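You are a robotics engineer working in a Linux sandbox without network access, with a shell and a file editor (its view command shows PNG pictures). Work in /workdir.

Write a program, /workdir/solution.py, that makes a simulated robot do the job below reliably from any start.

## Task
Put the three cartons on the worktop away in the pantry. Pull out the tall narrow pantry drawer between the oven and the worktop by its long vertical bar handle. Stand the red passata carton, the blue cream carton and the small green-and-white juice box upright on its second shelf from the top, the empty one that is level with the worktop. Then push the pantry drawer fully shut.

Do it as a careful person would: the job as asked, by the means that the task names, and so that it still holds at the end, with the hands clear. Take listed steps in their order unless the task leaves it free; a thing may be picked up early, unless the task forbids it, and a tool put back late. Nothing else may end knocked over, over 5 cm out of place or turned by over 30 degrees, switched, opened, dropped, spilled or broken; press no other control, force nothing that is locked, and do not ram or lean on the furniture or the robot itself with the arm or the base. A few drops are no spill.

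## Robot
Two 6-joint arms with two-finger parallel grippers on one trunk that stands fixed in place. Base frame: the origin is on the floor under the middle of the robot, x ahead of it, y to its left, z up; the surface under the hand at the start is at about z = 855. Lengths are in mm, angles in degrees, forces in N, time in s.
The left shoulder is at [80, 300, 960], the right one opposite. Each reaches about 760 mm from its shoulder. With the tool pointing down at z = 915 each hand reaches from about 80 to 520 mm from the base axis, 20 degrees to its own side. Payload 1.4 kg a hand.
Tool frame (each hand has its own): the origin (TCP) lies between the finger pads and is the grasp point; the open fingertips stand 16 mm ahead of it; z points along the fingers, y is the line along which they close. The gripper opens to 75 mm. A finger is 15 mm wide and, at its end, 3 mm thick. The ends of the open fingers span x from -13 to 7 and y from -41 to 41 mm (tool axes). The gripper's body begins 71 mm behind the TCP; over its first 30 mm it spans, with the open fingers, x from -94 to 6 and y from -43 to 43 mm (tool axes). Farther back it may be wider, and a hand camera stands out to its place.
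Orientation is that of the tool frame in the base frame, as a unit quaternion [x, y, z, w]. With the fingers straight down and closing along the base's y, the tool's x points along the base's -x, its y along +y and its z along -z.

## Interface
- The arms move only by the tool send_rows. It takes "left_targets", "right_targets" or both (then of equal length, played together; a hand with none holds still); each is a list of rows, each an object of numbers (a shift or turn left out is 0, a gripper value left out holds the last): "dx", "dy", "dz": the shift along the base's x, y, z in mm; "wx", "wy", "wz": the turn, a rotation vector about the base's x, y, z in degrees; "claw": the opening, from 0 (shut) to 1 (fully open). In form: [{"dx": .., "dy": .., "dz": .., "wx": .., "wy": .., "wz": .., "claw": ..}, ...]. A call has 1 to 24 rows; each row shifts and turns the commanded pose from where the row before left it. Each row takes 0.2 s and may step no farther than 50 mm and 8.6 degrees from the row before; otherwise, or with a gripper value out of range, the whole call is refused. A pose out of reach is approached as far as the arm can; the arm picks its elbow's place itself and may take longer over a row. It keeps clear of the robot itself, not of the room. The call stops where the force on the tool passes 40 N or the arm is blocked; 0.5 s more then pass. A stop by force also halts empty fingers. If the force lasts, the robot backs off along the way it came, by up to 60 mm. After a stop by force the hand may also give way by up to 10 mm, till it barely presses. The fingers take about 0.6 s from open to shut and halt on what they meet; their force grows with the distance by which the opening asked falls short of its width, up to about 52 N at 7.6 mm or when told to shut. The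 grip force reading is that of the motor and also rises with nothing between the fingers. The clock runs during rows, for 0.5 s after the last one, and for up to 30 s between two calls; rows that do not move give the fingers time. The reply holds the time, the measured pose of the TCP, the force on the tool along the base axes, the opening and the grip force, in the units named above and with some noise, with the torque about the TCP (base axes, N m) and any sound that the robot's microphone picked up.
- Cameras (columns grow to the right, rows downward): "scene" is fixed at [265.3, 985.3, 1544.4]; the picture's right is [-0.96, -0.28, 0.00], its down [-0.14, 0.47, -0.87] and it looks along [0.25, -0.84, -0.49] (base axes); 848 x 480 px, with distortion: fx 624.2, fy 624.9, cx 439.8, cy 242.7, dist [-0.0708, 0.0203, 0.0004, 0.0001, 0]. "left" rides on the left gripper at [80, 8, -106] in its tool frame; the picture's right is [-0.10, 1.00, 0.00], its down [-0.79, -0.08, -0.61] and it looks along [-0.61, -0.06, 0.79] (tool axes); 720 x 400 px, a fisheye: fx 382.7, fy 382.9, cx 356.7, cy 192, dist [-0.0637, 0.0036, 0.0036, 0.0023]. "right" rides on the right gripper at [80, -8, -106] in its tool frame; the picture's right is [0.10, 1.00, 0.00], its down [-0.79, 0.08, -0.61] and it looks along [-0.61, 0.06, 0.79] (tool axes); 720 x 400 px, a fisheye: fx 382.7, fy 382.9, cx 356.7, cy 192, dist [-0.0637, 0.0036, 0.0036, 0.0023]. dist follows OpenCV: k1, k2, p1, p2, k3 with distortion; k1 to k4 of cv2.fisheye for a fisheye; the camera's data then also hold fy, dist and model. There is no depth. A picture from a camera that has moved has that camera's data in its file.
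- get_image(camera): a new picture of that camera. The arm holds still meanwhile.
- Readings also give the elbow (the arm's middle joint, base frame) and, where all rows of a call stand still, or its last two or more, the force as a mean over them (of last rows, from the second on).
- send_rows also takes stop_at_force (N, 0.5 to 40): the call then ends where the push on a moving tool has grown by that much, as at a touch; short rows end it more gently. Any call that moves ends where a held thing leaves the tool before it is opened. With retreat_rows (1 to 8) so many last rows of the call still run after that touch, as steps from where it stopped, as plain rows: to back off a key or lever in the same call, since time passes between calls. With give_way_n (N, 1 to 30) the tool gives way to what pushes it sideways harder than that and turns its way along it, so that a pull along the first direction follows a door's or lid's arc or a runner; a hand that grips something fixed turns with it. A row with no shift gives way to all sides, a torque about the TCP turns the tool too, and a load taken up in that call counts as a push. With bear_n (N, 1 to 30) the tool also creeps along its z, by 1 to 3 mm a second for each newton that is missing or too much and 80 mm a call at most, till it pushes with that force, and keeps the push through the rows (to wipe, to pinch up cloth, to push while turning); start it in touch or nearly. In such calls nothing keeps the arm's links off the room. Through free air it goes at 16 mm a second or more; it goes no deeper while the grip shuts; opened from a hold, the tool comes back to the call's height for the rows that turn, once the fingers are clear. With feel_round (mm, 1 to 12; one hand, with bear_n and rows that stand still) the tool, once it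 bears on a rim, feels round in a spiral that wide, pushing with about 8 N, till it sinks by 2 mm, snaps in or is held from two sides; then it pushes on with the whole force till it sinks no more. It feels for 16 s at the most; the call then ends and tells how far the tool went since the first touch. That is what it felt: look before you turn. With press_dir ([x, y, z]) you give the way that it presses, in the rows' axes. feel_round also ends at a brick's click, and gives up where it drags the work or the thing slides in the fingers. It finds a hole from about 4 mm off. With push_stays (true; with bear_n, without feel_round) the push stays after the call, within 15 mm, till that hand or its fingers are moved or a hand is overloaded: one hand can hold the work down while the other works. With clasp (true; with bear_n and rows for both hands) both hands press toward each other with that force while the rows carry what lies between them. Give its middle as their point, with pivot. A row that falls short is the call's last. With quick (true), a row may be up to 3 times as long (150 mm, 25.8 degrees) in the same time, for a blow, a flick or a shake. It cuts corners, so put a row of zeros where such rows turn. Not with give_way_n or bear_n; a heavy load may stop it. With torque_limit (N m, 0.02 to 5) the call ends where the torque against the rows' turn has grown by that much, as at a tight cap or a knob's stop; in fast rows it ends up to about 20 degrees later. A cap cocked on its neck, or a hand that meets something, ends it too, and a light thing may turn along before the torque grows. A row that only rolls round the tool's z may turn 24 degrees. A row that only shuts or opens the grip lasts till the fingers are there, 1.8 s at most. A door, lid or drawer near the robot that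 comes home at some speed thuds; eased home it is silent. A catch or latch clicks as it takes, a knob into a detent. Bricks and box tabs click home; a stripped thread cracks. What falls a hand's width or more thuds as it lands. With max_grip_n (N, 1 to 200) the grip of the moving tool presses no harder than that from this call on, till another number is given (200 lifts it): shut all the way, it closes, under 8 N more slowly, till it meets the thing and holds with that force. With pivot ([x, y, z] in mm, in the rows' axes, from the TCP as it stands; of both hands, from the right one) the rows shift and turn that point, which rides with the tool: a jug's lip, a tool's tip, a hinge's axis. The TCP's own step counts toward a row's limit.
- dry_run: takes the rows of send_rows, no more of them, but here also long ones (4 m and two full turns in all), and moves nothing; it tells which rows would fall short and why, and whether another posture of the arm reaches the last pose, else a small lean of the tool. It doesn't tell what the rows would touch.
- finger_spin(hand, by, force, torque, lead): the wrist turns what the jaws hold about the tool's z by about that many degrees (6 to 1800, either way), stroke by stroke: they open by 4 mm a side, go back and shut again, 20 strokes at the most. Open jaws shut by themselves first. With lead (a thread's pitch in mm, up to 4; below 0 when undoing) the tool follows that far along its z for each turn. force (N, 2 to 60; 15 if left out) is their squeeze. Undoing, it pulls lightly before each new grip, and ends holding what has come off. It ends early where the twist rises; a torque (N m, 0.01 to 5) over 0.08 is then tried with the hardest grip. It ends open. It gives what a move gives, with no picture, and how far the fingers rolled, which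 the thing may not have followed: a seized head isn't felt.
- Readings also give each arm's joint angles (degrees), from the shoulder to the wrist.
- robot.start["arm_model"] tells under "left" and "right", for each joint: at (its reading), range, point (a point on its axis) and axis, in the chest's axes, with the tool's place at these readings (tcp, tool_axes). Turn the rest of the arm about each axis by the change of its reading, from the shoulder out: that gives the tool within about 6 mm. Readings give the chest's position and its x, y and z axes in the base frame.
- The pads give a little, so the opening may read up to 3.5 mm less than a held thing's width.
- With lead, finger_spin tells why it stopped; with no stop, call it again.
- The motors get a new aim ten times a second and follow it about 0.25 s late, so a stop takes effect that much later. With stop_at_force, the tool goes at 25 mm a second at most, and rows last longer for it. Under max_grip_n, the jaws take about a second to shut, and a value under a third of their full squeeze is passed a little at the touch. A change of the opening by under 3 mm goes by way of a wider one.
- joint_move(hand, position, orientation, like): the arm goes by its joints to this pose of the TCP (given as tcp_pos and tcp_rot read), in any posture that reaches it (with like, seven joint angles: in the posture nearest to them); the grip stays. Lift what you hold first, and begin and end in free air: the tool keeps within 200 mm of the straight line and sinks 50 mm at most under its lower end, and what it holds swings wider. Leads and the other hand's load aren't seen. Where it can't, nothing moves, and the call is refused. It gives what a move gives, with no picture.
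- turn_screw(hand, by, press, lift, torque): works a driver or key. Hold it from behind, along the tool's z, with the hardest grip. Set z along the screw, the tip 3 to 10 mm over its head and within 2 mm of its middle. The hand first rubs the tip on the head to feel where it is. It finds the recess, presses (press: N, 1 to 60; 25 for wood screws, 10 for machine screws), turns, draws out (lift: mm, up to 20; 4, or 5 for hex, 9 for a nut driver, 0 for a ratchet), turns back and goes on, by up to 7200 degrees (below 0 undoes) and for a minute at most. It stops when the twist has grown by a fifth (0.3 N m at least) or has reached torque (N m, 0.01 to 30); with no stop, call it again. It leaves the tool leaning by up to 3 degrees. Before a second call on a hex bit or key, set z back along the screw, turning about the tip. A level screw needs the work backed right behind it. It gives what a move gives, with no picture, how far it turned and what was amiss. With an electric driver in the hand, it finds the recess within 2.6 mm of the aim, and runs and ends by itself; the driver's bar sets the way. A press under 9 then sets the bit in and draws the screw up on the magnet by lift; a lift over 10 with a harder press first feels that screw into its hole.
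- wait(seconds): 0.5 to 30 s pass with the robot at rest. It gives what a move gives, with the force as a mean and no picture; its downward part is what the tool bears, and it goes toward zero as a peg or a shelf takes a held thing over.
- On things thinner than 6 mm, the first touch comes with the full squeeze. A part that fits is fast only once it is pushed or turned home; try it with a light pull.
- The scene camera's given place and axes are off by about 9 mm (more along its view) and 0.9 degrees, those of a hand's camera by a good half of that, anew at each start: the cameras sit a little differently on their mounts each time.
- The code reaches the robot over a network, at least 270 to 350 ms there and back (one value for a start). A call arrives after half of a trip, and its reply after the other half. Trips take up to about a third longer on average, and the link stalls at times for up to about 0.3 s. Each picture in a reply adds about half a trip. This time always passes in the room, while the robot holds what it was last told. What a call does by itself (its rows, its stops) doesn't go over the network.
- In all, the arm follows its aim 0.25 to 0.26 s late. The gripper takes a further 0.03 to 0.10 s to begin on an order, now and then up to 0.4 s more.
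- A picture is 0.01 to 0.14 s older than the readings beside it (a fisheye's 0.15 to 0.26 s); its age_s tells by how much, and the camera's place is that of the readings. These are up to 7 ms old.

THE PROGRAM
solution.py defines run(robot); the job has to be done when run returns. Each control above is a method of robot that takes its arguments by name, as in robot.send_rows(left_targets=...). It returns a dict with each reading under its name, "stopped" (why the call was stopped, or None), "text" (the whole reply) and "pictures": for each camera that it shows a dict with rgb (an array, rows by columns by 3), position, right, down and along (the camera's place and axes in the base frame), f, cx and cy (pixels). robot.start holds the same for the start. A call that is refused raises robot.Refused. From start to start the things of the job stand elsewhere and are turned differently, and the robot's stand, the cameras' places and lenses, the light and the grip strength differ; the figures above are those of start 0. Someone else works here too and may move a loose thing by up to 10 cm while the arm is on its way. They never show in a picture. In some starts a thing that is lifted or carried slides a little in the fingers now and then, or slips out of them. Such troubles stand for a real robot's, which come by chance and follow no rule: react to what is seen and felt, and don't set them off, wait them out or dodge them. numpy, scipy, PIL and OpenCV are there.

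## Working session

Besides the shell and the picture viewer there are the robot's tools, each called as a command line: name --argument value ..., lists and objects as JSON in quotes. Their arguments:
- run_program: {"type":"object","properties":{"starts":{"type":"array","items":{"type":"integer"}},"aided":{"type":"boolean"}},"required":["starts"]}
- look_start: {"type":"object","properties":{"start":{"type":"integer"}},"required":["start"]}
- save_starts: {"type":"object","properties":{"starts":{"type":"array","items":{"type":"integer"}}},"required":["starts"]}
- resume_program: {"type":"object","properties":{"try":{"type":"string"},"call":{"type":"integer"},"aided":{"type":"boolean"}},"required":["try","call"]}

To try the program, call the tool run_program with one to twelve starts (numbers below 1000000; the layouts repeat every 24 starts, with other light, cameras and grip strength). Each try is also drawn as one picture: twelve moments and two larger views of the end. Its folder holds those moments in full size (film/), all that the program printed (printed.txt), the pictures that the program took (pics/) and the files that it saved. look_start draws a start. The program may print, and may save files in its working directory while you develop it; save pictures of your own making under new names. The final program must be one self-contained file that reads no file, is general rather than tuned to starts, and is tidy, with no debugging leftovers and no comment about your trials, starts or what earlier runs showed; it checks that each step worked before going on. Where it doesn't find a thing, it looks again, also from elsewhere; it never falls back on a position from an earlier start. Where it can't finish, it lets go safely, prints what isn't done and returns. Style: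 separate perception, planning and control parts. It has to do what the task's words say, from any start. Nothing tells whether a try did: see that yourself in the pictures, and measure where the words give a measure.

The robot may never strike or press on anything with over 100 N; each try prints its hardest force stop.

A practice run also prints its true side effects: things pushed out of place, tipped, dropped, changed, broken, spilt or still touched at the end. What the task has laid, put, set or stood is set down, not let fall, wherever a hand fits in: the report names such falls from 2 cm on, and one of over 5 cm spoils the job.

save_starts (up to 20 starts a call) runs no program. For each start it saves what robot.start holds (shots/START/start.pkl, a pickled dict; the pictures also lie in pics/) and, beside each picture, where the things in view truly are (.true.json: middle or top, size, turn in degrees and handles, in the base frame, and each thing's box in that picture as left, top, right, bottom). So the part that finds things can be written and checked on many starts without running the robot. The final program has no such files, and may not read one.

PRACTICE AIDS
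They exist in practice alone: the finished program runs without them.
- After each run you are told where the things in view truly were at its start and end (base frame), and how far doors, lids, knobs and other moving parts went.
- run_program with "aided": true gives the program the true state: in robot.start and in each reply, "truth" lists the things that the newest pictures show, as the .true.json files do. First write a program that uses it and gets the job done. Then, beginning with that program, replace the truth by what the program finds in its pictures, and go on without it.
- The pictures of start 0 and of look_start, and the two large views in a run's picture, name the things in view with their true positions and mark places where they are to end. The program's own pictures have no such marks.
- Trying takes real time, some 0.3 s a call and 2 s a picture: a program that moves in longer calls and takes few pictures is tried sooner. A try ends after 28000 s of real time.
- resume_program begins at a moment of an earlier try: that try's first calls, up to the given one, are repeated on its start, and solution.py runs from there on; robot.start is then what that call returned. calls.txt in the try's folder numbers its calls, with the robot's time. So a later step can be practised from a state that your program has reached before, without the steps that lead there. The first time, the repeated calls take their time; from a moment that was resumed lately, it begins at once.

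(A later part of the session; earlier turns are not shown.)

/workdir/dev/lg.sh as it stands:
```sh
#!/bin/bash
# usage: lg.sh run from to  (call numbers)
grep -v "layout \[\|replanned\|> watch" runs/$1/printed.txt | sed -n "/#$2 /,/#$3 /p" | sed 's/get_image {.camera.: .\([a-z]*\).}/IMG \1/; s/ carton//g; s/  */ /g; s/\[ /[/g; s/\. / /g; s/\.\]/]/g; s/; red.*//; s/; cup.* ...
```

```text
  > slide_drawer left ([ 321.8   -0.  1079.  -180.    12. ],[ 309.7   -0.  1079.  -180.    12. ],[ 297.6   -0.  1079.  -180.    12. ])
    #120 t400 l n13 at [ 218.2   -0.  1079.  -180.    12. ] err [ 2.2 -0.9  0.2] rot 0.6 F [ 6.1  0.8 -1.7] w 14.3 55.2 
    #121 t403 l n13 at [  43.5   -0.  1079.  -180.    12. ] err [ 1.5 -2.2  1.6] rot 0.7 F [7.4 0.5 0.6] w 14.3 55.5 
    #122 t407 l n16 at [ -10.9    0.  1079.  -180.    12. ] err [ 5.6 -2.4  2.2] rot 1.0 F [15.3 -0.5 -0.3] w 14.3 54.9  heard=click
    #123 t409 l n2 at [ -10.9    0.  1079.  -180.    12. ] err [ 6.4 -3.4  2.6] rot 1.0 F [-0.4 -0.4 -0.3] w 46.2 0.0 
    #124 t412 l n8 at [  52.7    0.  1092.5 -180.    12. ] err [-0.8 -3.4 -4.6] rot 0.8 F [-3.8 -0.2  1.8] w 46.2 0.1 
      #125 get_image {'camera': 'left'} TRUTH {op: -0.0; juice: [-311.1   86.3  850.     1.     0. ]; passata: [-145.7   66.5  850.   -89.     0. ]; cream: [-236.2   79.2  850.   -87.     0. ]}
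      layout [ 399.8  297.  -134.5] [ 0.6  0.7  0.1 -1.   3.  -0.3 -0.2 -0.7] op 1.7
      #126 get_image {'camera': 'scene'} TRUTH {op: -0.0; juice: [-311.1   86.3  850.     1.     0. ]; passata: [-145.7   66.5  850.   -89.     0. ]; cream: [-236.2   79.2  850.   -87.     0. ]}
      layout [ 399.8  297.  -134.5] [ 1.2 -7.4  2.5 -0.5  0.3  0.2] op 0.8
< shut_pantry cpu 2.0 True
> stand_back
  #127 t418 l n19 at [ 600.5 -254.6 1120.   -84.5   40. ] err [ 2.   1.2 -1.3] rot 0.5 F [-0.9  0.7  1.2] w 46.2 0.0 
< stand_back cpu 0.0 True
> not_done
< not_done cpu 0.0 ()
The three cartons are put away and the pantry is shut.
CPU 138.711227896

start 39: the program ran to its end; ended at 646 s after 200 calls; force stops 0; side effects: none; picture: runs/009_start39/film.png
truly, at the start (base frame, mm): narrow pantry drawer middle [919.0, 60.0, 745.0], slid to 0.0 (shut 0.0, open 440.0); juice box middle [576.0, -284.0, 914.0], turned -2.0 degrees; passata carton middle [484.0, -259.0, 921.0], turned 40.0 degrees; double cream carton middle [618.0, -491.0, 921.0], turned 122.0 degrees; lid middle [484.0, -259.0, 986.0], turned 40.0 degrees; lid middle [576.0, -284.0, 971.0], turned -2.0 degrees; top drawer middle [549.0, -453.0, 723.0], slid to 0.0 (shut 0.0, open 430.0); lid middle [618.0, -491.0, 986.0], turned 122.0 degrees
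truly, at the end (base frame, mm): narrow pantry drawer middle [919.0, 60.0, 745.0], slid to -0.0 (shut 0.0, open 440.0)
truly, parts that move: narrow pantry drawer slides from 0 (shut) to 440 (open) mm: 0 at the start, 0 to 419.3 on the way, -0 at the end; top drawer slides from 0 (shut) to 430 (open) mm: 0 at the start, 0 to 0 on the way, 0 at the end
2.7  850.  -117.6] m0.50 s0.97 o0.71}
  < locate cpu 2.5 ()
< check_shelf cpu 2.5 True
> shut_pantry
  > take_bar push
    #187 t612 l n21 at [ 470.6   30.  1010.  -150.    -0. ] err [ 0.8 -1.9  0.7] rot 0.1 F [-2.6  3.1  3.1] w 57.1 0.0 
    #188 t613 l n2 at [ 470.6   30.  1010.  -150.    -0. ] err [ 0.7 -2.1  0.5] rot 0.2 F [-0.3  1.1 -0.4] w 46.2 0.1 
      #189 get_image {'camera': 'left'} TRUTH {op: 419.3; juice: [225.6  60.1 850.   80.    0. ]; passata: [134.4  45.3 850.   80.    0. ]; cream: [ 29.   55.9 850.  -11.    0. ]}
      layout [ 388.3  688.7 -134.9] [-0.9  0.9  0.4  1.9 -2.3  0.5  0.  -1.7] op 418.6
    #190 t616 l n3 at [ 470.5   30.  1010.  -150.    -0. ] err [-1.3 -0.5 -0. ] rot 0.3 F [ 1.3 -5.8 -2.8] w 46.2 0.1 
    #191 t618 l n8 at [ 414.2   -2.5 1010.  -150.    -0. ] err [ 0.1 -1.9  1.7] rot 0.7 F [0.9 7.6 0.2] w 46.2 0.1 
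    #192 t620 l n2 at [ 414.2   -2.5 1010.  -150.    -0. ] err [-2.   0.7  1.8] rot 0.8 F [1.7 2.5 1.1] w 14.2 52.3 
  < take_bar cpu 1.3 Move(11.2 left None)
  > slide_drawer left ([ 401.7   -2.1 1010.  -155.     0. ],[ 389.4   -2.1 1010.  -155.     0. ],[ 376.9   -1.7 1010.  -160.     0. ])
    #193 t624 l n16 at [ 247.    -0.9 1010.  -170.     0. ] err [1.3 1.6 3.3] rot 0.3 F [4.5 4.3 0.3] w 13.7 52.3 
    #194 t628 l n16 at [  44.3   -0.4 1010.  -175.     0. ] err [2.5 1.9 4.8] rot 1.4 F [14.3 12.  -1.1] w 13.6 52.1 
    #195 t633 l n23 at [ -11.    -0.4 1010.  -175.    -0. ] err [-0.2  1.3  6.2] rot 0.3 F [11.1 10.3 -0.3] w 13.6 51.8  heard=click
    #196 t636 l n2 at [ -11.    -0.4 1010.  -175.    -0. ] err [0.2 0.3 6.9] rot 0.3 F [-0.4  0.6  0.5] w 45.4 0.1 
    #197 t639 l n13 at [  53.8    5.2 1010.  -175.     0. ] err [-1.3  1.  -1.8] rot 0.4 F [-7.7 -8.  -0.8] w 45.4 0.1 
      #198 get_image {'camera': 'left'} TRUTH {op: -0.0; juice: [-193.7   60.8  850.    80.     0. ]; passata: [-285.7   45.3  850.    80.     0. ]; cream: [-391.    55.9  850.   -11.     0. ]}
      layout [ 388.2  688.6 -134.9] [-0.9  1.1  0.5  2.1 -2.2  0.5  0.  -1.7] op 2.3
      #199 get_image {'camera': 'scene'} TRUTH {op: -0.0; juice: [-193.7   60.8  850.    80.     0. ]}
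      layout [ 388.2  688.6 -134.9] [ 5.6  9.6 16.8  0.3  0.1  0. ] op 1.4
< shut_pantry cpu 1.9 True
> stand_back
  #200 t646 l n21 at [ 685.7  162.8 1120.   -64.9   40. ] err [0.2 0.4 0.9] rot 0.3 F [-0.7 -1.4 -1.3] w 45.4 0.0 
< stand_back cpu 0.0 True
> not_done
< not_done cpu 0.0 ()
The three cartons are put away and the pantry is shut.
CPU 228.981017929

start 40: the program ran to its end; ended at 497 s after 157 calls; force stops 0; side effects: none; picture: runs/009_start40/film.png
truly, at the start (base frame, mm): narrow pantry drawer middle [492.0, -608.0, 745.0], slid to 0.0 (shut 0.0, open 440.0); juice box middle [4.0, -694.0, 914.0], turned -122.0 degrees; passata carton middle [279.0, -794.0, 921.0], turned -154.0 degrees; double cream carton middle [73.0, -786.0, 921.0], turned -107.0 degrees
truly, at the end (base frame, mm): narrow pantry drawer middle [492.0, -608.0, 745.0], slid to -0.0 (shut 0.0, open 440.0); juice box middle [419.0, -534.0, 909.0], turned 0.0 degrees; passata carton middle [427.0, -748.0, 916.0], turned 20.0 degrees; double cream carton middle [412.0, -626.0, 916.0], turned -10.0 degrees; lid middle [412.0, -626.0, 981.0], turned -10.0 degrees; lid middle [419.0, -534.0, 966.0], turned 0.0 degrees; lid middle [427.0, -748.0, 981.0], turned 20.0 degrees
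truly, parts that move: narrow pantry drawer slides from 0 (shut) to 440 (open) mm: 0 at the start, 0 to 410.9 on the way, -0 at the end; top drawer slides from 0 (shut) to 430 (open) mm: 0 at the start, 0 to 0 on the way, 0 at the end; oven temperature dial turns from 0 (shut) to 260 (open) degrees: 0 at the start, 0 to 0 on the way, 0 at the end
< check_shelf cpu 2.0 True
> shut_pantry
  > take_bar push
    #144 t465 r n16 at [ 431.8   55.1 1092.5 -110.    12. ] err [ 1.3  3.4 -1.7] rot 0.8 F [ 0.2 -0.1 -0.7] w 66.3 0.0 
    #145 t467 r n2 at [ 431.8   55.1 1092.5 -110.    12. ] err [ 2.1  1.9 -0.5] rot 1.2 F [ 5.6 -0.3  1.7] w 46.2 0.1 
      #146 get_image {'camera': 'right'} TRUTH {op: 410.9; juice: [272.  73. 850. -90.   0.]; passata: [ 59.  65. 850. -70.   0.]; cream: [180.  80. 850.  80.   0.]}
      layout [397.6 492.5 -89.1] [-0.   0.   0.7  1.1  1.9 -0.7  0.4 -0.7] op 411.6
    #147 t469 r n3 at [ 431.7   55.1 1092.5 -110.    12. ] err [ 0.7  0.6 -0.9] rot 1.1 F [ 7.7 -2.   1.3] w 46.2 0.1 
    #148 t472 r n11 at [ 409.9   -4.6 1079.  -110.    12. ] err [0.2 0.7 1. ] rot 0.6 F [ 5.7 -1.2  3.3] w 46.2 0.2 
    #149 t474 r n2 at [ 409.9   -4.6 1079.  -110.    12. ] err [-0.7  1.2  0.4] rot 0.4 F [1.  1.2 2.4] w 14.0 57.1 
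  < take_bar cpu 1.7 Move(28.0 right None)
  > slide_drawer right ([ 397.5   -4.6 1079.  -110.    12. ],[ 385.    -4.6 1079.  -110.    12. ],[ 372.5   -4.6 1079.  -110.    12. ])
    #150 t478 r n14 at [ 239.7   -4.6 1079.  -110.    12. ] err [21.6  0.8 -0.8] rot 4.9 F [ 8.1 -2.6  3.8] w 14.0 57.3 
    #151 t482 r n14 at [  48.2   -4.6 1079.  -110.    12. ] err [17.1 -0.8 -2.7] rot 4.9 F [3.  4.8 0.4] w 13.9 57.1 
    #152 t485 r n14 at [  -7.7   -4.6 1079.  -110.    12. ] err [ 6.1 -1.4 -2.6] rot 2.4 F [ 3.2  5.5 -0.4] w 13.9 57.3  heard=click
    #153 t487 r n2 at [  -7.7   -4.6 1079.  -110.    12. ] err [ 2.5 -2.4  1.6] rot 1.3 F [ 0.9  3.3 -0.8] w 45.6 0.0 
    #154 t489 r n8 at [  14.1   55.1 1092.5 -110.    12. ] err [-1.6 -3.6  5.1] rot 0.5 F [-0.6 -3.4  1.3] w 45.6 0.0 
      #155 get_image {'camera': 'right'} TRUTH {op: -0.0; juice: [-139.   73.  850.  -90.    0.]; passata: [-353.   65.  850.  -70.    0.]; cream: [-231.   80.  850.   80.    0.]}
      layout [397.6 492.5 -89.1] [-0.1  0.1  0.8  1.1  2.3 -0.7  0.4 -0.6] op 2.5
      #156 get_image {'camera': 'scene'} TRUTH {op: -0.0; juice: [-139.   73.  850.  -90.    0.]; passata: [-353.   65.  850.  -70.    0.]; cream: [-231.   80.  850.   80.    0.]}
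      layout [397.7 492.4 -89.1] [-12.2   0.5  -1.6   0.2   0.9   0.9] op 2.4
< shut_pantry cpu 2.5 True
> stand_back
  #157 t497 r n22 at [-181.7  320.7 1120.  -159.1   40. ] err [-0.9 -1.1  2.6] rot 0.2 F [ 3.  -1.1 -6.2] w 45.6 0.2 
< stand_back cpu 0.2 True
> not_done
< not_done cpu 0.0 ()
The three cartons are put away and the pantry is shut.
CPU 149.365382267
```

```bash
cd /workdir; cp -r src dev/src_v3; cat dev/events.py; grep -H "Trouble\|^ *! " runs/009_*/printed.txt | cut -c1-200; python3 dev/events.py $(cd runs; ls -d 009_*) | cut -c1-220
```

```text
# events.py RUN.. : true moves of unheld things, true in-hand pose while held
from data import *
import re
for run in sys.argv[1:]:
    print('==',run)
    last={}; washeld=set()
    for d in pictures(run):
        heldk={h.kind:s for s,h in d['held'].items()}
        for k,(p,tilt,t) in d['truth'].items():
            if k in heldk:
                s=heldk[k]; lay=d['layout']; ch=lay.chain(s); tool=ch.tool(arm_chain(Frame(),s).readings(reading_frame(d['read'],s)))
                pose=ch.pose(tool); h=d['held'][s]
                dd=np.r_[p[:2],p[2]]-pose[:3]; c,sn=np.cos(np.radians(pose[3])),np.sin(np.radians(pose[3]))
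                print(f"  #{d['n']} {'/'.join(d['stack'][1:-1])[:24]:24s} held {k.name[:7]} true h{-dd[2]:.0f} b{dd[0]*c+dd[1]*sn:.0f} side{-dd[0]*sn+dd[1]*c:.0f} tilt{tilt:.0f} | belief h{h.height:.0f} b{h.back:.0f} p{h.pitch:.0f}")
                washeld.add(k); last.pop(k,None)
            else:
                if k in last and abs(p[1])>130 and (np.linalg.norm(p[:3]-last[k][:3])>2.5 or abs(wrap(p[3]-last[k][3],180))>4) or tilt>2:
                    print(f"  #{d['n']} {'/'.join(d['stack'][1:-1])} MOVED {k.name} {last.get(k)} -> {p} tilt {tilt}")
                last[k]=p
runs/009_start24/printed.txt:  ! approach Trouble('the passata carton does not stand as expected')
runs/009_start24/printed.txt:! move_cartons Trouble('the passata carton does not stand as expected')
runs/009_start24/printed.txt:Trouble: the passata carton does not stand as expected.
runs/009_start24/printed.txt:  ! approach Trouble('the passata carton does not stand as expected')
runs/009_start24/printed.txt:! move_cartons Trouble('the passata carton does not stand as expected')
runs/009_start24/printed.txt:Trouble: the passata carton does not stand as expected.
runs/009_start26/printed.txt:  ! take Blocked('the left arm stopped: stopped in row 5 (left hand): the arm was blocked; the commanded pose is now the measured one')
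runs/009_start26/printed.txt:! move_cartons Blocked('the left arm stopped: stopped in row 5 (left hand): the arm was blocked; the commanded pose is now the measured one')
runs/009_start26/printed.txt:Trouble: the left arm stopped: stopped in row 5 (left hand): the arm was blocked; the commanded pose is now the measured one.
runs/009_start26/printed.txt:  ! take Blocked('the left arm stopped: stopped in row 2 (left hand): the arm was blocked; the commanded pose is now the measured one')
runs/009_start26/printed.txt:! move_cartons Blocked('the left arm stopped: stopped in row 2 (left hand): the arm was blocked; the commanded pose is now the measured one')
runs/009_start26/printed.txt:Trouble: the left arm stopped: stopped in row 2 (left hand): the arm was blocked; the commanded pose is now the measured one.
runs/009_start30/printed.txt:  ! approach Trouble('the cream carton does not stand as expected')
runs/009_start30/printed.txt:! move_cartons Trouble('the cream carton does not stand as expected')
runs/009_start30/printed.txt:Trouble: the cream carton does not stand as expected.
runs/009_start30/printed.txt:  ! approach Trouble('the cream carton does not stand as expected')
runs/009_start30/printed.txt:! move_cartons Trouble('the cream carton does not stand as expected')
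runs/009_start30/printed.txt:Trouble: the cream carton does not stand as expected.
runs/009_start30/printed.txt:  ! approach Trouble('the passata carton does not stand as expected')
runs/009_start30/printed.txt:! move_cartons Trouble('the passata carton does not stand as expected')
runs/009_start30/printed.txt:Trouble: the passata carton does not stand as expected.
runs/009_start47/printed.txt:  ! approach Trouble('the cream carton does not stand as expected')
runs/009_start47/printed.txt:! move_cartons Trouble('the cream carton does not stand as expected')
runs/009_start47/printed.txt:Trouble: the cream carton does not stand as expected.
runs/009_start47/printed.txt:  ! approach Trouble('the cream carton does not stand as expected')
runs/009_start47/printed.txt:! move_cartons Trouble('the cream carton does not stand as expected')
runs/009_start47/printed.txt:Trouble: the cream carton does not stand as expected.
== 009_start24
  #43 take                     held juice b true h69 b4 side-1 tilt0 | belief h69 b0 p32
  #46 take/has_slid            held juice b true h69 b5 side-0 tilt0 | belief h69 b4 p32
  #48 set_aside/stand/has_slid held juice b true h68 b7 side0 tilt0 | belief h69 b4 p32
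  #63 take                     held juice b true h80 b5 side-2 tilt0 | belief h80 b0 p15
  #67 take/has_slid            held juice b true h80 b4 side-2 tilt0 | belief h80 b2 p15
  #69 shelve/has_slid          held juice b true h86 b11 side-2 tilt24 | belief h80 b2 p15
  #74 shelve/stand/has_slid    held juice b true h79 b1 side-0 tilt1 | belief h80 b2 p15
  #90 take                     held cream c true h84 b-3 side2 tilt0 | belief h84 b0 p32
  #93 take/has_slid            held cream c true h84 b-2 side1 tilt0 | belief h84 b-1 p32
  #95 set_aside/stand/has_slid held cream c true h86 b-2 side0 tilt1 | belief h84 b-1 p32
  #111 take                     held cream c true h84 b-1 side-2 tilt0 | belief h84 b0 p8
  #116 take/has_slid            held cream c true h84 b0 side-2 tilt0 | belief h84 b2 p8
  #118 shelve/has_slid          held cream c true h88 b5 side-2 tilt11 | belief h84 b2 p8
  #124 shelve/stand/has_slid    held cream c true h83 b0 side-1 tilt1 | belief h84 b2 p8
  #158 take                     held passata true h139 b1 side1 tilt0 | belief h132 b0 p10
  #162 take/has_slid            held passata true h139 b1 side2 tilt2 | belief h132 b-0 p10
  #167 set_aside/stand/has_slid held passata true h139 b4 side2 tilt0 | belief h132 b-0 p10
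  #184 take                     held passata true h81 b18 side-0 tilt1 | belief h84 b18 p8
  #188 take/has_slid            held passata true h82 b18 side-1 tilt1 | belief h84 b18 p8
  #191 shelve/has_slid          held passata true h84 b22 side-1 tilt12 | belief h84 b18 p8
  #195 shelve/stand/has_slid    held passata true h82 b20 side-1 tilt1 | belief h84 b18 p8
== 009_start26
  #43 take                     held passata true h81 b3 side-2 tilt1 | belief h84 b0 p8
  #47 resume/has_slid          held passata true h84 b2 side-1 tilt4 | belief h84 b1 p8
  #48 resume/stand/has_slid    held passata true h84 b2 side-1 tilt4 | belief h84 b1 p8
  #63 take                     held passata true h71 b13 side-1 tilt0 | belief h73 b9 p15
  #68 resume/has_slid          held passata true h74 b12 side-1 tilt3 | belief h73 b10 p15
  #69 resume/stand/has_slid    held passata true h74 b12 side-1 tilt3 | belief h73 b10 p15
  #84 take                     held passata true h71 b12 side-1 tilt0 | belief h73 b9 p21
  #88 take/has_slid            held passata true h72 b12 side-0 tilt0 | belief h73 b10 p21
  #90 shelve/has_slid          held passata true h78 b15 side-1 tilt24 | belief h73 b10 p21
  #94 shelve/stand/has_slid    held passata true h71 b11 side-2 tilt1 | belief h73 b10 p21
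  #111 take                     held juice b true h68 b-0 side-1 tilt0 | belief h69 b0 p32
  #114 take/has_slid            held juice b true h69 b-1 side-1 tilt0 | belief h69 b2 p32
  #116 set_aside/stand/has_slid held juice b true h69 b1 side-0 tilt1 | belief h69 b2 p32
  #135 take                     held juice b true h63 b3 side-1 tilt0 | belief h69 b0 p15
  #140 take/has_slid            held juice b true h64 b3 side-1 tilt1 | belief h69 b-1 p15
  #142 shelve/has_slid          held juice b true h68 b5 side-3 tilt12 | belief h69 b-1 p15
  #148 shelve/stand/has_slid    held juice b true h71 b1 side-2 tilt2 | belief h69 b-1 p15
  #164 take                     held cream c true h83 b1 side1 tilt0 | belief h84 b0 p32
  #167 take/has_slid            held cream c true h83 b1 side1 tilt1 | belief h84 b-0 p32
  #170 set_aside/stand/has_slid held cream c true h83 b1 side-0 tilt1 | belief h84 b-0 p32
  #189 take                     held cream c true h63 b-1 side-1 tilt0 | belief h73 b0 p15
  #195 take/has_slid            held cream c true h64 b-2 side-1 tilt1 | belief h73 b3 p15
  #198 shelve/has_slid          held cream c true h70 b-0 side-0 tilt12 | belief h73 b3 p15
  #205 shelve/stand/has_slid    held cream c true h65 b-1 side-1 tilt2 | belief h73 b3 p15
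== 009_start29
  #44 take                     held passata true h72 b20 side-0 tilt0 | belief h73 b18 p26
  #47 take/has_slid            held passata true h72 b20 side-0 tilt0 | belief h73 b17 p26
  #50 shelve/has_slid          held passata true h75 b21 side-0 tilt12 | belief h73 b17 p26
  #53 shelve/stand/has_slid    held passata true h75 b21 side-1 tilt0 | belief h73 b17 p26
  #70 take                     held juice b true h81 b16 side0 tilt2 | belief h80 b11 p26
  #74 take/has_slid            held juice b true h80 b16 side0 tilt2 | belief h80 b14 p26
  #78 shelve/has_slid          held juice b true h87 b19 side-2 tilt9 | belief h80 b14 p26
  #80 shelve/has_slid          held juice b true h87 b20 side-1 tilt9 | belief h85 b14 p26
  #83 shelve/stand/has_slid    held juice b true h92 b15 side-1 tilt5 | belief h85 b14 p26
  #98 take                     held cream c true h94 b14 side1 tilt0 | belief h95 b13 p26
  #103 take/has_slid            held cream c true h94 b15 side1 tilt1 | belief h95 b14 p26
  #106 shelve/has_slid          held cream c true h97 b19 side-2 tilt12 | belief h95 b14 p26
  #113 shelve/stand/has_slid    held cream c true h95 b14 side-2 tilt1 | belief h95 b14 p26
== 009_start30
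  #45 take                     held juice b true h69 b-7 side2 tilt1 | belief h69 b0 p42
  #48 take/has_slid            held juice b true h69 b-7 side3 tilt0 | belief h69 b-0 p42
  #50 set_aside/stand/has_slid held juice b true h69 b-6 side-0 tilt0 | belief h69 b-0 p42
  #66 take                     held juice b true h80 b2 side-2 tilt1 | belief h80 b0 p15
  #69 take/has_slid            held juice b true h80 b2 side-2 tilt1 | belief h80 b1 p15
  #71 shelve/has_slid          held juice b true h86 b11 side-2 tilt24 | belief h80 b1 p15
  #75 shelve/stand/has_slid    held juice b true h80 b2 side-0 tilt2 | belief h80 b1 p15
  #91 take                     held cream c true h85 b3 side1 tilt0 | belief h84 b0 p32
  #95 take/has_slid            held cream c true h123 b5 side1 tilt6 | belief h84 b1 p32
  #100 set_aside/stand/has_slid held cream c true h123 b4 side-0 tilt5 | belief h122 b-0 p33
  #139 take                     held cream c true h84 b3 side-1 tilt0 | belief h84 b0 p26
  #142 take/has_slid            held cream c true h84 b3 side-1 tilt0 | belief h84 b1 p26
  #144 set_aside/stand/has_slid held cream c true h83 b2 side1 tilt0 | belief h84 b1 p26
  #160 take                     held cream c true h84 b-2 side-1 tilt0 | belief h84 b0 p8
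  #164 take/has_slid            held cream c true h86 b0 side-1 tilt1 | belief h84 b-1 p8
  #166 shelve/has_slid          held cream c true h92 b6 side-2 tilt13 | belief h84 b-1 p8
  #171 shelve/stand/has_slid    held cream c true h89 b-0 side-3 tilt1 | belief h84 b-1 p8
  #187 take                     held passata true h84 b3 side-1 tilt1 | belief h84 b0 p26
  #191 take/has_slid            held passata true h84 b4 side-1 tilt1 | belief h84 b2 p26
  #197 set_aside/stand/has_slid held passata true h83 b3 side1 tilt1 | belief h84 b2 p26
  #213 take                     held passata true h83 b-0 side-2 tilt0 | belief h84 b0 p8
  #217 take/has_slid            held passata true h83 b-0 side-2 tilt0 | belief h84 b-1 p8
  #220 shelve/has_slid          held passata true h95 b3 side-2 tilt13 | belief h84 b-1 p8
  #222 shelve/has_slid          held passata true h95 b3 side-2 tilt11 | belief h87 b-3 p9
  #229 shelve/stand/has_slid    held passata true h89 b-1 side-1 tilt2 | belief h87 b-3 p9
== 009_start31
  #43 take                     held juice b true h80 b5 side-7 tilt1 | belief h80 b0 p15
  #46 take/has_slid            held juice b true h80 b5 side-7 tilt1 | belief h80 b2 p15
  #49 shelve/has_slid          held juice b true h86 b10 side1 tilt23 | belief h80 b2 p15
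  #53 shelve/stand/has_slid    held juice b true h87 b-5 side4 tilt1 | belief h80 b2 p15
  #68 take                     held cream c true h95 b8 side-2 tilt1 | belief h95 b6 p15
  #71 take/has_slid            held cream c true h95 b7 side-1 tilt1 | belief h95 b-2 p15
  #74 shelve/has_slid          held cream c true h101 b11 side2 tilt25 | belief h95 b-2 p15
  #79 shelve/stand/has_slid    held cream c true h103 b-7 side2 tilt0 | belief h95 b-2 p15
  #94 take                     held passata true h90 b22 side-0 tilt1 | belief h95 b18 p15
  #98 take/has_slid            held passata true h91 b23 side-1 tilt1 | belief h95 b19 p15
  #100 shelve/has_slid          held passata true h93 b24 side-2 tilt13 | belief h95 b19 p15
  #104 shelve/stand/has_slid    held passata true h89 b14 side3 tilt1 | belief h95 b19 p15
== 009_start33
  #45 take                     held juice b true h80 b8 side2 tilt0 | belief h80 b8 p26
  #48 take/has_slid            held juice b true h80 b7 side1 tilt0 | belief h80 b6 p26
  #51 shelve/has_slid          held juice b true h82 b10 side-2 tilt12 | belief h80 b6 p26
  #54 shelve/stand/has_slid    held juice b true h80 b6 side-3 tilt0 | belief h80 b6 p26
  #68 take                     held cream c true h82 b15 side1 tilt1 | belief h84 b13 p26
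  #71 take/has_slid            held cream c true h83 b15 side1 tilt1 | belief h84 b12 p26
  #75 shelve/has_slid          held cream c true h85 b17 side-1 tilt12 | belief h84 b12 p26
  #79 shelve/stand/has_slid    held cream c true h84 b15 side-1 tilt1 | belief h84 b12 p26
  #94 take                     held passata true h96 b-6 side0 tilt1 | belief h95 b0 p42
  #97 take/has_slid            held passata true h96 b-6 side1 tilt1 | belief h95 b-10 p42
  #99 set_aside/stand/has_slid held passata true h96 b-9 side2 tilt1 | belief h95 b-10 p42
  #115 take                     held passata true h82 b13 side3 tilt0 | belief h84 b9 p8
  #118 take/has_slid            held passata true h82 b13 side3 tilt1 | belief h84 b9 p8
  #122 shelve/has_slid          held passata true h84 b10 side-2 tilt1 | belief h84 b9 p8
  #126 shelve/stand/has_slid    held passata true h83 b11 side-1 tilt1 | belief h84 b9 p8
== 009_start35
  #43 take                     held cream c true h97 b-4 side-1 tilt1 | belief h95 b0 p15
  #48 take/has_slid            held cream c true h98 b-3 side1 tilt1 | belief h95 b-4 p15
  #51 shelve/has_slid          held cream c true h104 b0 side-1 tilt12 | belief h95 b-4 p15
  #54 shelve/stand/has_slid    held cream c true h98 b-6 side-1 tilt1 | belief h95 b-4 p15
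  #68 take                     held passata true h84 b21 side0 tilt1 | belief h84 b18 p21
  #71 take/has_slid            held passata true h84 b21 side2 tilt1 | belief h84 b18 p21
  #74 shelve/has_slid          held passata true h87 b21 side-1 tilt12 | belief h84 b18 p21
  #77 shelve/stand/has_slid    held passata true h86 b19 side-1 tilt0 | belief h84 b18 p21
  #96 take                     held juice b true h70 b0 side0 tilt0 | belief h69 b4 p26
  #99 take/has_slid            held juice b true h70 b-0 side-1 tilt1 | belief h69 b10 p26
  #102 shelve/has_slid          held juice b true h73 b1 side-2 tilt12 | belief h69 b10 p26
  #106 shelve/stand/has_slid    held juice b true h71 b-0 side-1 tilt0 | belief h69 b10 p26
== 009_start37
  #45 take                     held cream c true h84 b-1 side5 tilt2 | belief h84 b0 p21
  #48 take/has_slid            held cream c true h85 b-1 side4 tilt2 | belief h84 b-3 p21
  #51 shelve/has_slid          held cream c true h90 b6 side-3 tilt25 | belief h84 b-3 p21
  #56 shelve/stand/has_slid    held cream c true h86 b-2 side-1 tilt2 | belief h84 b-3 p21
  #70 take                     held juice b true h79 b6 side2 tilt0 | belief h80 b0 p21
  #73 take/has_slid            held juice b true h79 b6 side1 tilt0 | belief h80 b1 p21
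  #76 shelve/has_slid          held juice b true h83 b9 side-1 tilt24 | belief h80 b1 p21
  #80 shelve/stand/has_slid    held juice b true h81 b1 side-0 tilt1 | belief h80 b1 p21
  #94 take                     held passata true h83 b24 side-2 tilt1 | belief h84 b18 p21
  #97 take/has_slid            held passata true h84 b23 side-2 tilt1 | belief h84 b23 p21
  #100 shelve/has_slid          held passata true h87 b25 side-3 tilt11 | belief h84 b23 p21
  #104 shelve/stand/has_slid    held passata true h86 b23 side-2 tilt1 | belief h84 b23 p21
== 009_start38
  #44 take                     held juice b true h78 b8 side-1 tilt1 | belief h80 b8 p26
  #47 take/has_slid            held juice b true h79 b9 side-1 tilt1 | belief h80 b7 p26
  #50 shelve/has_slid          held juice b true h79 b10 side-2 tilt12 | belief h80 b7 p26
  #53 shelve/stand/has_slid    held juice b true h79 b5 side-2 tilt2 | belief h80 b7 p26
  #67 take                     held cream c true h63 b13 side-2 tilt0 | belief h63 b13 p26
  #70 take/has_slid            held cream c true h64 b14 side-1 tilt0 | belief h63 b16 p26
  #73 shelve/has_slid          held cream c true h65 b13 side-2 tilt1 | belief h63 b16 p26
  #78 shelve/stand/has_slid    held cream c true h64 b13 side-2 tilt1 | belief h63 b16 p26
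  #92 take                     held passata true h61 b21 side-0 tilt0 | belief h63 b18 p26
  #95 take/has_slid            held passata true h62 b21 side-1 tilt0 | belief h63 b21 p26
  #98 shelve/has_slid          held passata true h63 b19 side-2 tilt1 | belief h63 b21 p26
  #102 shelve/stand/has_slid    held passata true h63 b20 side-5 tilt0 | belief h63 b21 p26
== 009_start39
  #43 take                     held cream c true h87 b-4 side0 tilt1 | belief h84 b0 p26
  #46 take/has_slid            held cream c true h87 b-2 side1 tilt1 | belief h84 b-3 p26
  #50 set_aside/stand/has_slid held cream c true h87 b-1 side1 tilt1 | belief h84 b-3 p26
  #65 take                     held cream c true h83 b0 side-3 tilt0 | belief h84 b0 p8
  #71 take/has_slid            held cream c true h85 b1 side-2 tilt0 | belief h84 b1 p8
  #73 shelve/has_slid          held cream c true h89 b4 side-2 tilt11 | belief h84 b1 p8
  #78 shelve/stand/has_slid    held cream c true h90 b0 side-2 tilt0 | belief h84 b1 p8
  #95 take                     held passata true h83 b1 side1 tilt0 | belief h84 b0 p26
  #98 take/has_slid            held passata true h83 b1 side0 tilt1 | belief h84 b-1 p26
  #100 set_aside/stand/has_slid held passata true h82 b1 side2 tilt1 | belief h84 b-1 p26
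  #116 take                     held passata true h83 b3 side-5 tilt0 | belief h84 b0 p8
  #122 take/has_slid            held passata true h85 b3 side-6 tilt0 | belief h84 b3 p8
  #124 shelve/has_slid          held passata true h90 b7 side-2 tilt12 | belief h84 b3 p8
  #130 shelve/stand/has_slid    held passata true h83 b3 side-6 tilt0 | belief h84 b3 p8
  #146 take                     held juice b true h68 b1 side1 tilt0 | belief h69 b0 p32
  #149 take/has_slid            held juice b true h68 b1 side1 tilt1 | belief h69 b-2 p32
  #151 set_aside/stand/has_slid held juice b true h68 b2 side1 tilt0 | belief h69 b-2 p32
  #167 take                     held juice b true h69 b2 side-0 tilt0 | belief h69 b0 p15
  #170 take/has_slid            held juice b true h69 b2 side0 tilt0 | belief h69 b1 p15
  #173 shelve/has_slid          held juice b true h72 b5 side-0 tilt12 | belief h69 b1 p15
  #177 shelve/stand/has_slid    held juice b true h75 b4 side-1 tilt1 | belief h69 b1 p15
== 009_start40
  #44 take                     held juice b true h69 b3 side2 tilt1 | belief h69 b5 p26
  #47 take/has_slid            held juice b true h70 b3 side2 tilt1 | belief h69 b2 p26
  #51 shelve/has_slid          held juice b true h79 b6 side-1 tilt12 | belief h69 b2 p26
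  #53 shelve/has_slid          held juice b true h77 b8 side-1 tilt15 | belief h74 b2 p23
  #56 shelve/stand/has_slid    held juice b true h84 b4 side0 tilt4 | belief h74 b2 p23
  #71 take                     held cream c true h93 b13 side3 tilt2 | belief h95 b13 p21
  #75 take/has_slid            held cream c true h93 b12 side3 tilt2 | belief h95 b13 p21
  #79 shelve/has_slid          held cream c true h101 b18 side1 tilt11 | belief h95 b13 p21
  #81 shelve/has_slid          held cream c true h102 b19 side0 tilt12 | belief h103 b12 p20
  #85 shelve/stand/has_slid    held cream c true h101 b13 side1 tilt0 | belief h103 b12 p20
  #102 take                     held passata true h134 b-2 side0 tilt0 | belief h135 b0 p25
  #106 take/has_slid            held passata true h137 b-2 side0 tilt0 | belief h135 b-1 p25
  #108 set_aside/stand/has_slid held passata true h135 b-3 side-0 tilt1 | belief h135 b-1 p25
  #122 take                     held passata true h71 b13 side3 tilt0 | belief h73 b9 p15
  #125 take/has_slid            held passata true h71 b13 side3 tilt0 | belief h73 b10 p15
  #129 shelve/has_slid          held passata true h79 b11 side-2 tilt1 | belief h73 b10 p15
  #131 shelve/has_slid          held passata true h79 b12 side-2 tilt2 | belief h78 b6 p16
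  #135 shelve/stand/has_slid    held passata true h85 b12 side-3 tilt2 | belief h78 b6 p16
== 009_start47
  #44 take                     held juice b true h80 b8 side-3 tilt0 | belief h80 b8 p21
  #47 take/has_slid            held juice b true h80 b8 side-2 tilt1 | belief h80 b8 p21
  #49 shelve/has_slid          held juice b true h82 b11 side-3 tilt12 | belief h80 b8 p21
  #54 shelve/stand/has_slid    held juice b true h80 b7 side-2 tilt1 | belief h80 b8 p21
  #68 take                     held passata true h95 b19 side-2 tilt1 | belief h95 b18 p15
  #72 take/has_slid            held passata true h96 b19 side-1 tilt1 | belief h95 b19 p15
  #74 shelve/has_slid          held passata true h98 b24 side-3 tilt13 | belief h95 b19 p15
  #80 shelve/stand/has_slid    held passata true h95 b19 side-1 tilt1 | belief h95 b19 p15
  #109 take                     held cream c true h132 b13 side-0 tilt1 | belief h129 b7 p-4
  #114 take/has_slid            held cream c true h134 b11 side2 tilt2 | belief h129 b9 p-4
  #118 set_aside/stand/has_slid held cream c true h131 b14 side1 tilt1 | belief h129 b9 p-4
  #132 take                     held cream c true h85 b4 side-0 tilt0 | belief h84 b0 p8
  #135 take/has_slid            held cream c true h87 b3 side1 tilt0 | belief h84 b2 p8
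  #137 shelve/has_slid          held cream c true h91 b6 side-1 tilt13 | belief h84 b2 p8
  #142 shelve/stand/has_slid    held cream c true h90 b5 side-7 tilt0 | belief h84 b2 p8
```

```bash
cd /workdir && dev/lg.sh 009_start26 38 72 190
```

```text
 #38 IMG left TRUTH {op: 415.2; juice: [-230.5 642.1 855 -18 0 ]; passata: [-154.9 444.8 855 2 0 ]; cream: [-379 527.5 855 -46 0 ]}
 < note_things cpu 3.8 {juice box: [-233.1 645.2 855 156.4] m0.72 s1.00 o0.88; passata: [-154.8 442.4 855 184.3] m0.87 s1.00 o0.99
 #39 t152 l n9 at [-76.4 446.4 950.1 -177 8 ] err [0.8 -0.3 0.2] rot 0.7 F [2.4 0.1 2.7] w 75.0 0.1 
 #40 IMG left TRUTH {op: 415.2; juice: [-230.5 642.1 855 -18 0 ]; passata: [-154.9 444.8 855 2 0 ]; cream: [-379 527.5 855 -46 0 ]}
 < note_things cpu 2.7 {cream: [-374.2 525.4 855 133.9] m0.37 s0.91 o0.60; juice box: [-229.6 642.1 855 162 ] m0.46 s1.00 o0.92
 < approach cpu 7.3 Move(0.7 left [passata t0 p8 h84 b0])
 > take Move(0.7 left [passata t0 p8 h84 b0])
 #41 t160 l n14 at [-152.7 442.6 939 -177.3 8 ] err [0.6 0.7 -1.2] rot 0.4 F [9.1 0.5 0.6] w 75.0 0.2 
 #42 t161 l n2 at [-152.7 442.6 939 -177.3 8 ] err [0.7 1 -1.9] rot 0.4 F [6.4 -0 1.1] w 46.6 54.9 
 #43 IMG left TRUTH {op: 415.2; juice: [-230.5 642.1 855 -18 0 ]; passata: [-154.9 446.2 855 2 1 ]; cream: [-379 527.5 855 -46 0 ]
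 #44 t164 l n6 at [-152.6 443.3 938.1 -177.4 8.1] err [-0 -0.1 -0.6] rot 0.5 F [7.3 -0.3 0.1] w 46.6 55.1 
 #45 t167 l n5 at [-152.7 442.6 974 -177.3 8 ] err [3.2 1 -24.9] rot 3.9 F [-0.1 0 -0.4] w 46.6 55.2 stopped in row 5 (left hand): the arm was blocked; the commanded pose is now the measured
 #46 wait {'seconds': 0.5} TRUTH {op: 415.2; juice: [-230.5 642.1 855 -18 0 ]; passata: [-149.9 444.1 864 1 4 ]; cream: [-379 527.5 855 -46 0 ]
 ! take Blocked('the left arm stopped: stopped in row 5 (left hand): the arm was blocked; the commanded pose is now the measured one')
! move_cartons Blocked('the left arm stopped: stopped in row 5 (left hand): the arm was blocked; the commanded pose is now the measured one')
Trouble: the left arm stopped: stopped in row 5 (left hand): the arm was blocked; the commanded pose is now the measured one.
> move_cartons
 > resume left
 #47 IMG left TRUTH {op: 415.2; juice: [-230.5 642.1 855 -18 0 ]; passata: [-149.9 444.1 864 1 4 ]; cream: [-379 527.5 855 -46 0 ]
 < hold False [passata t0 p8 h84 b1]
 > stand left 855.0
 #48 IMG left TRUTH {op: 415.2; juice: [-230.5 642.1 855 -18 0 ]; passata: [-149.9 444.1 864 1 4 ]; cream: [-379 527.5 855 -46 0 ]
 < hold False [passata t0 p8 h84 b1]
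 #49 t176 l n12 at [-141.6 443.6 939 -177.7 8 ] err [-1 -0.6 -1.8] rot 0.5 F [-11.3 1.3 -2.2] w 46.6 55.5 
 #50 t178 l n6 at [-141.6 443.6 939 -177.7 8 ] err [-0.5 0.6 -4.4] rot 0.4 F [-2.8 0.5 0.1] w 46.6 54.7 
 #51 t180 l n3 at [-141.6 443.6 934.5 -177.7 8 ] err [-0.3 1.6 -1.9] rot 0.3 F [3.9 -0.5 4.2] w 46.6 55.4 
 #52 t182 l n6 at [-141.6 443.6 934.5 -177.7 8 ] err [-0.6 0.6 -0.7] rot 0.4 F [2.3 -0.1 3 ] w 46.6 54.6 
 > release left 855.0
 #53 t184 l n2 at [-141.6 443.6 934.5 -177.7 8 ] err [-0.3 0.7 -3.5] rot 0.4 F [2.4 -0.2 2.2] w 66.6 0.1 
 #54 t187 l n13 at [-62.5 446.7 945.7 -177.7 8 ] err [1.4 -2.3 -15.1] rot 2.0 F [-5.5 -0.6 -1.9] w 66.6 0.1 
 #55 IMG left TRUTH {op: 415.2; juice: [-230.5 642.1 855 -18 0 ]; passata: [-147.1 444.1 855 1 0 ]; cream: [-379 527.5 855 -46 0 ]}
 > locate
 < locate cpu 0.0 (passata,cream,juice box)
 > next_pick (passata,cream,juice box) {1}
 < next_pick cpu 22.3 (Move(8.3 left [passata t0 p15 h73 b9]),None)
 > approach Move(8.3 left [passata t0 p15 h73 b9])
 #56 t214 l n10 at [61.8 473.9 964.7 -163.7 41.5] err [0.7 -1 -9.1] rot 1.0 F [-2.9 -0.6 -1.7] w 66.6 0.1 
 #57 t215 l n2 at [61.8 473.9 964.7 -163.7 41.5] err [0.9 -1.3 -8.6] rot 1.0 F [0.6 -0.2 -1.5] w 75.1 0.0 
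 #58 IMG left TRUTH {op: 415.2; juice: [-230.5 642.1 855 -18 0 ]; passata: [-147.1 444.1 855 1 0 ]; cream: [-379 527.5 855 -46 0 ]}
 < note_things cpu 3.3 {cream: [-538.8 522.9 855 158.8] m0.42 s0.32 o0.81; juice box: [-232.3 645.3 855 156.3] m0.77 s1.00 o0.87; passata: [-146.5 442.2 855 -175.5] m0.89 s1.00 o0.99
 #59 t222 l n8 at [-66.7 448.1 946.1 -176.5 15 ] err [0.4 -0.1 -2.5] rot 0.7 F [6.3 -0.7 1.2] w 75.1 0.0 
 #60 IMG left TRUTH {op: 415.2; juice: [-230.5 642.1 855 -18 0 ]; passata: [-147.1 444.1 855 1 0 ]; cream: [-379 527.5 855 -46 0 ]}
 < note_things cpu 2.6 {cream: [-379.8 527.7 855 133.4] m0.41 s1.00 o0.65; juice box: [-230.5 643.3 855 162.2] m0.52 s1.00 o0.93
 < approach cpu 6.5 Move(2.0 left [passata t0 p15 h73 b9])
 > take Move(2.0 left [passata t0 p15 h73 b9])
 #61 t229 l n12 at [-134.1 443.8 928 -177.2 15 ] err [-0.4 0.4 -0.7] rot 0.4 F [10.7 -0.5 0.5] w 75.1 0.0 
 #62 t231 l n2 at [-134.1 443.8 928 -177.2 15 ] err [-0.7 0 -0.2] rot 0.4 F [1.8 0.4 2.3] w 46.4 54.9 
 #63 IMG left TRUTH {op: 415.2; juice: [-230.5 642.1 855 -18 0 ]; passata: [-147.1 444.1 855 2 0 ]; cream: [-379 527.5 855 -46 0 ]
 #64 t234 l n6 at [-133.9 443.8 926.3 -177.2 15.1] err [-1.1 -0.1 1.5] rot 0.1 F [-2 0.8 -1.1] w 46.4 54.7 
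 #65 t236 l n6 at [-134.1 443.8 963 -177.2 15 ] err [1.3 -1.4 -7.2] rot 0.7 F [-5 1.8 -5.4] w 46.4 54.7 
 #66 t238 l n2 at [-134.1 443.8 963 -177.2 15 ] err [5.3 0.1 -19.5] rot 3.6 F [0.1 -0.4 -1.3] w 46.4 54.7 stopped in row 2 (left hand): the arm was blocked; the commanded pose is now the mea
 #67 wait {'seconds': 0.5} TRUTH {op: 415.2; juice: [-230.5 642.1 855 -18 0 ]; passata: [-139.3 444.8 869 2 3 ]; cream: [-379 527.5 855 -46 0 ]
 ! take Blocked('the left arm stopped: stopped in row 2 (left hand): the arm was blocked; the commanded pose is now the measured one')
! move_cartons Blocked('the left arm stopped: stopped in row 2 (left hand): the arm was blocked; the commanded pose is now the measured one')
Trouble: the left arm stopped: stopped in row 2 (left hand): the arm was blocked; the commanded pose is now the measured one.
> move_cartons
 > resume left
 #68 IMG left TRUTH {op: 415.2; juice: [-230.5 642.1 855 -18 0 ]; passata: [-139.3 444.8 869 2 3 ]; cream: [-379 527.5 855 -46 0 ]
 < hold False [passata t0 p15 h73 b10]
 > stand left 855.0
 #69 IMG left TRUTH {op: 415.2; juice: [-230.5 642.1 855 -18 0 ]; passata: [-139.3 444.8 868 2 3 ]; cream: [-379 527.5 855 -46 0 ]
 < hold False [passata t0 p15 h73 b10]
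 #70 t248 l n12 at [-122.5 444.2 928 -177.1 15 ] err [-0.6 0.3 -1.4] rot 0.6 F [-6.4 0.5 -1.4] w 46.4 54.8 
 #71 t250 l n6 at [-122.5 444.2 928 -177.1 15 ] err [-0.6 1 -3.9] rot 0.2 F [-0.4 0.2 0.2] w 46.4 55.0 
 #72 t251 l n3 at [-122.5 444.2 924.1 -177.1 15 ] err [-0.4 1.2 -1.7] rot 0.2 F [5.5 -0.2 3.8] w 46.4 54.9 
```

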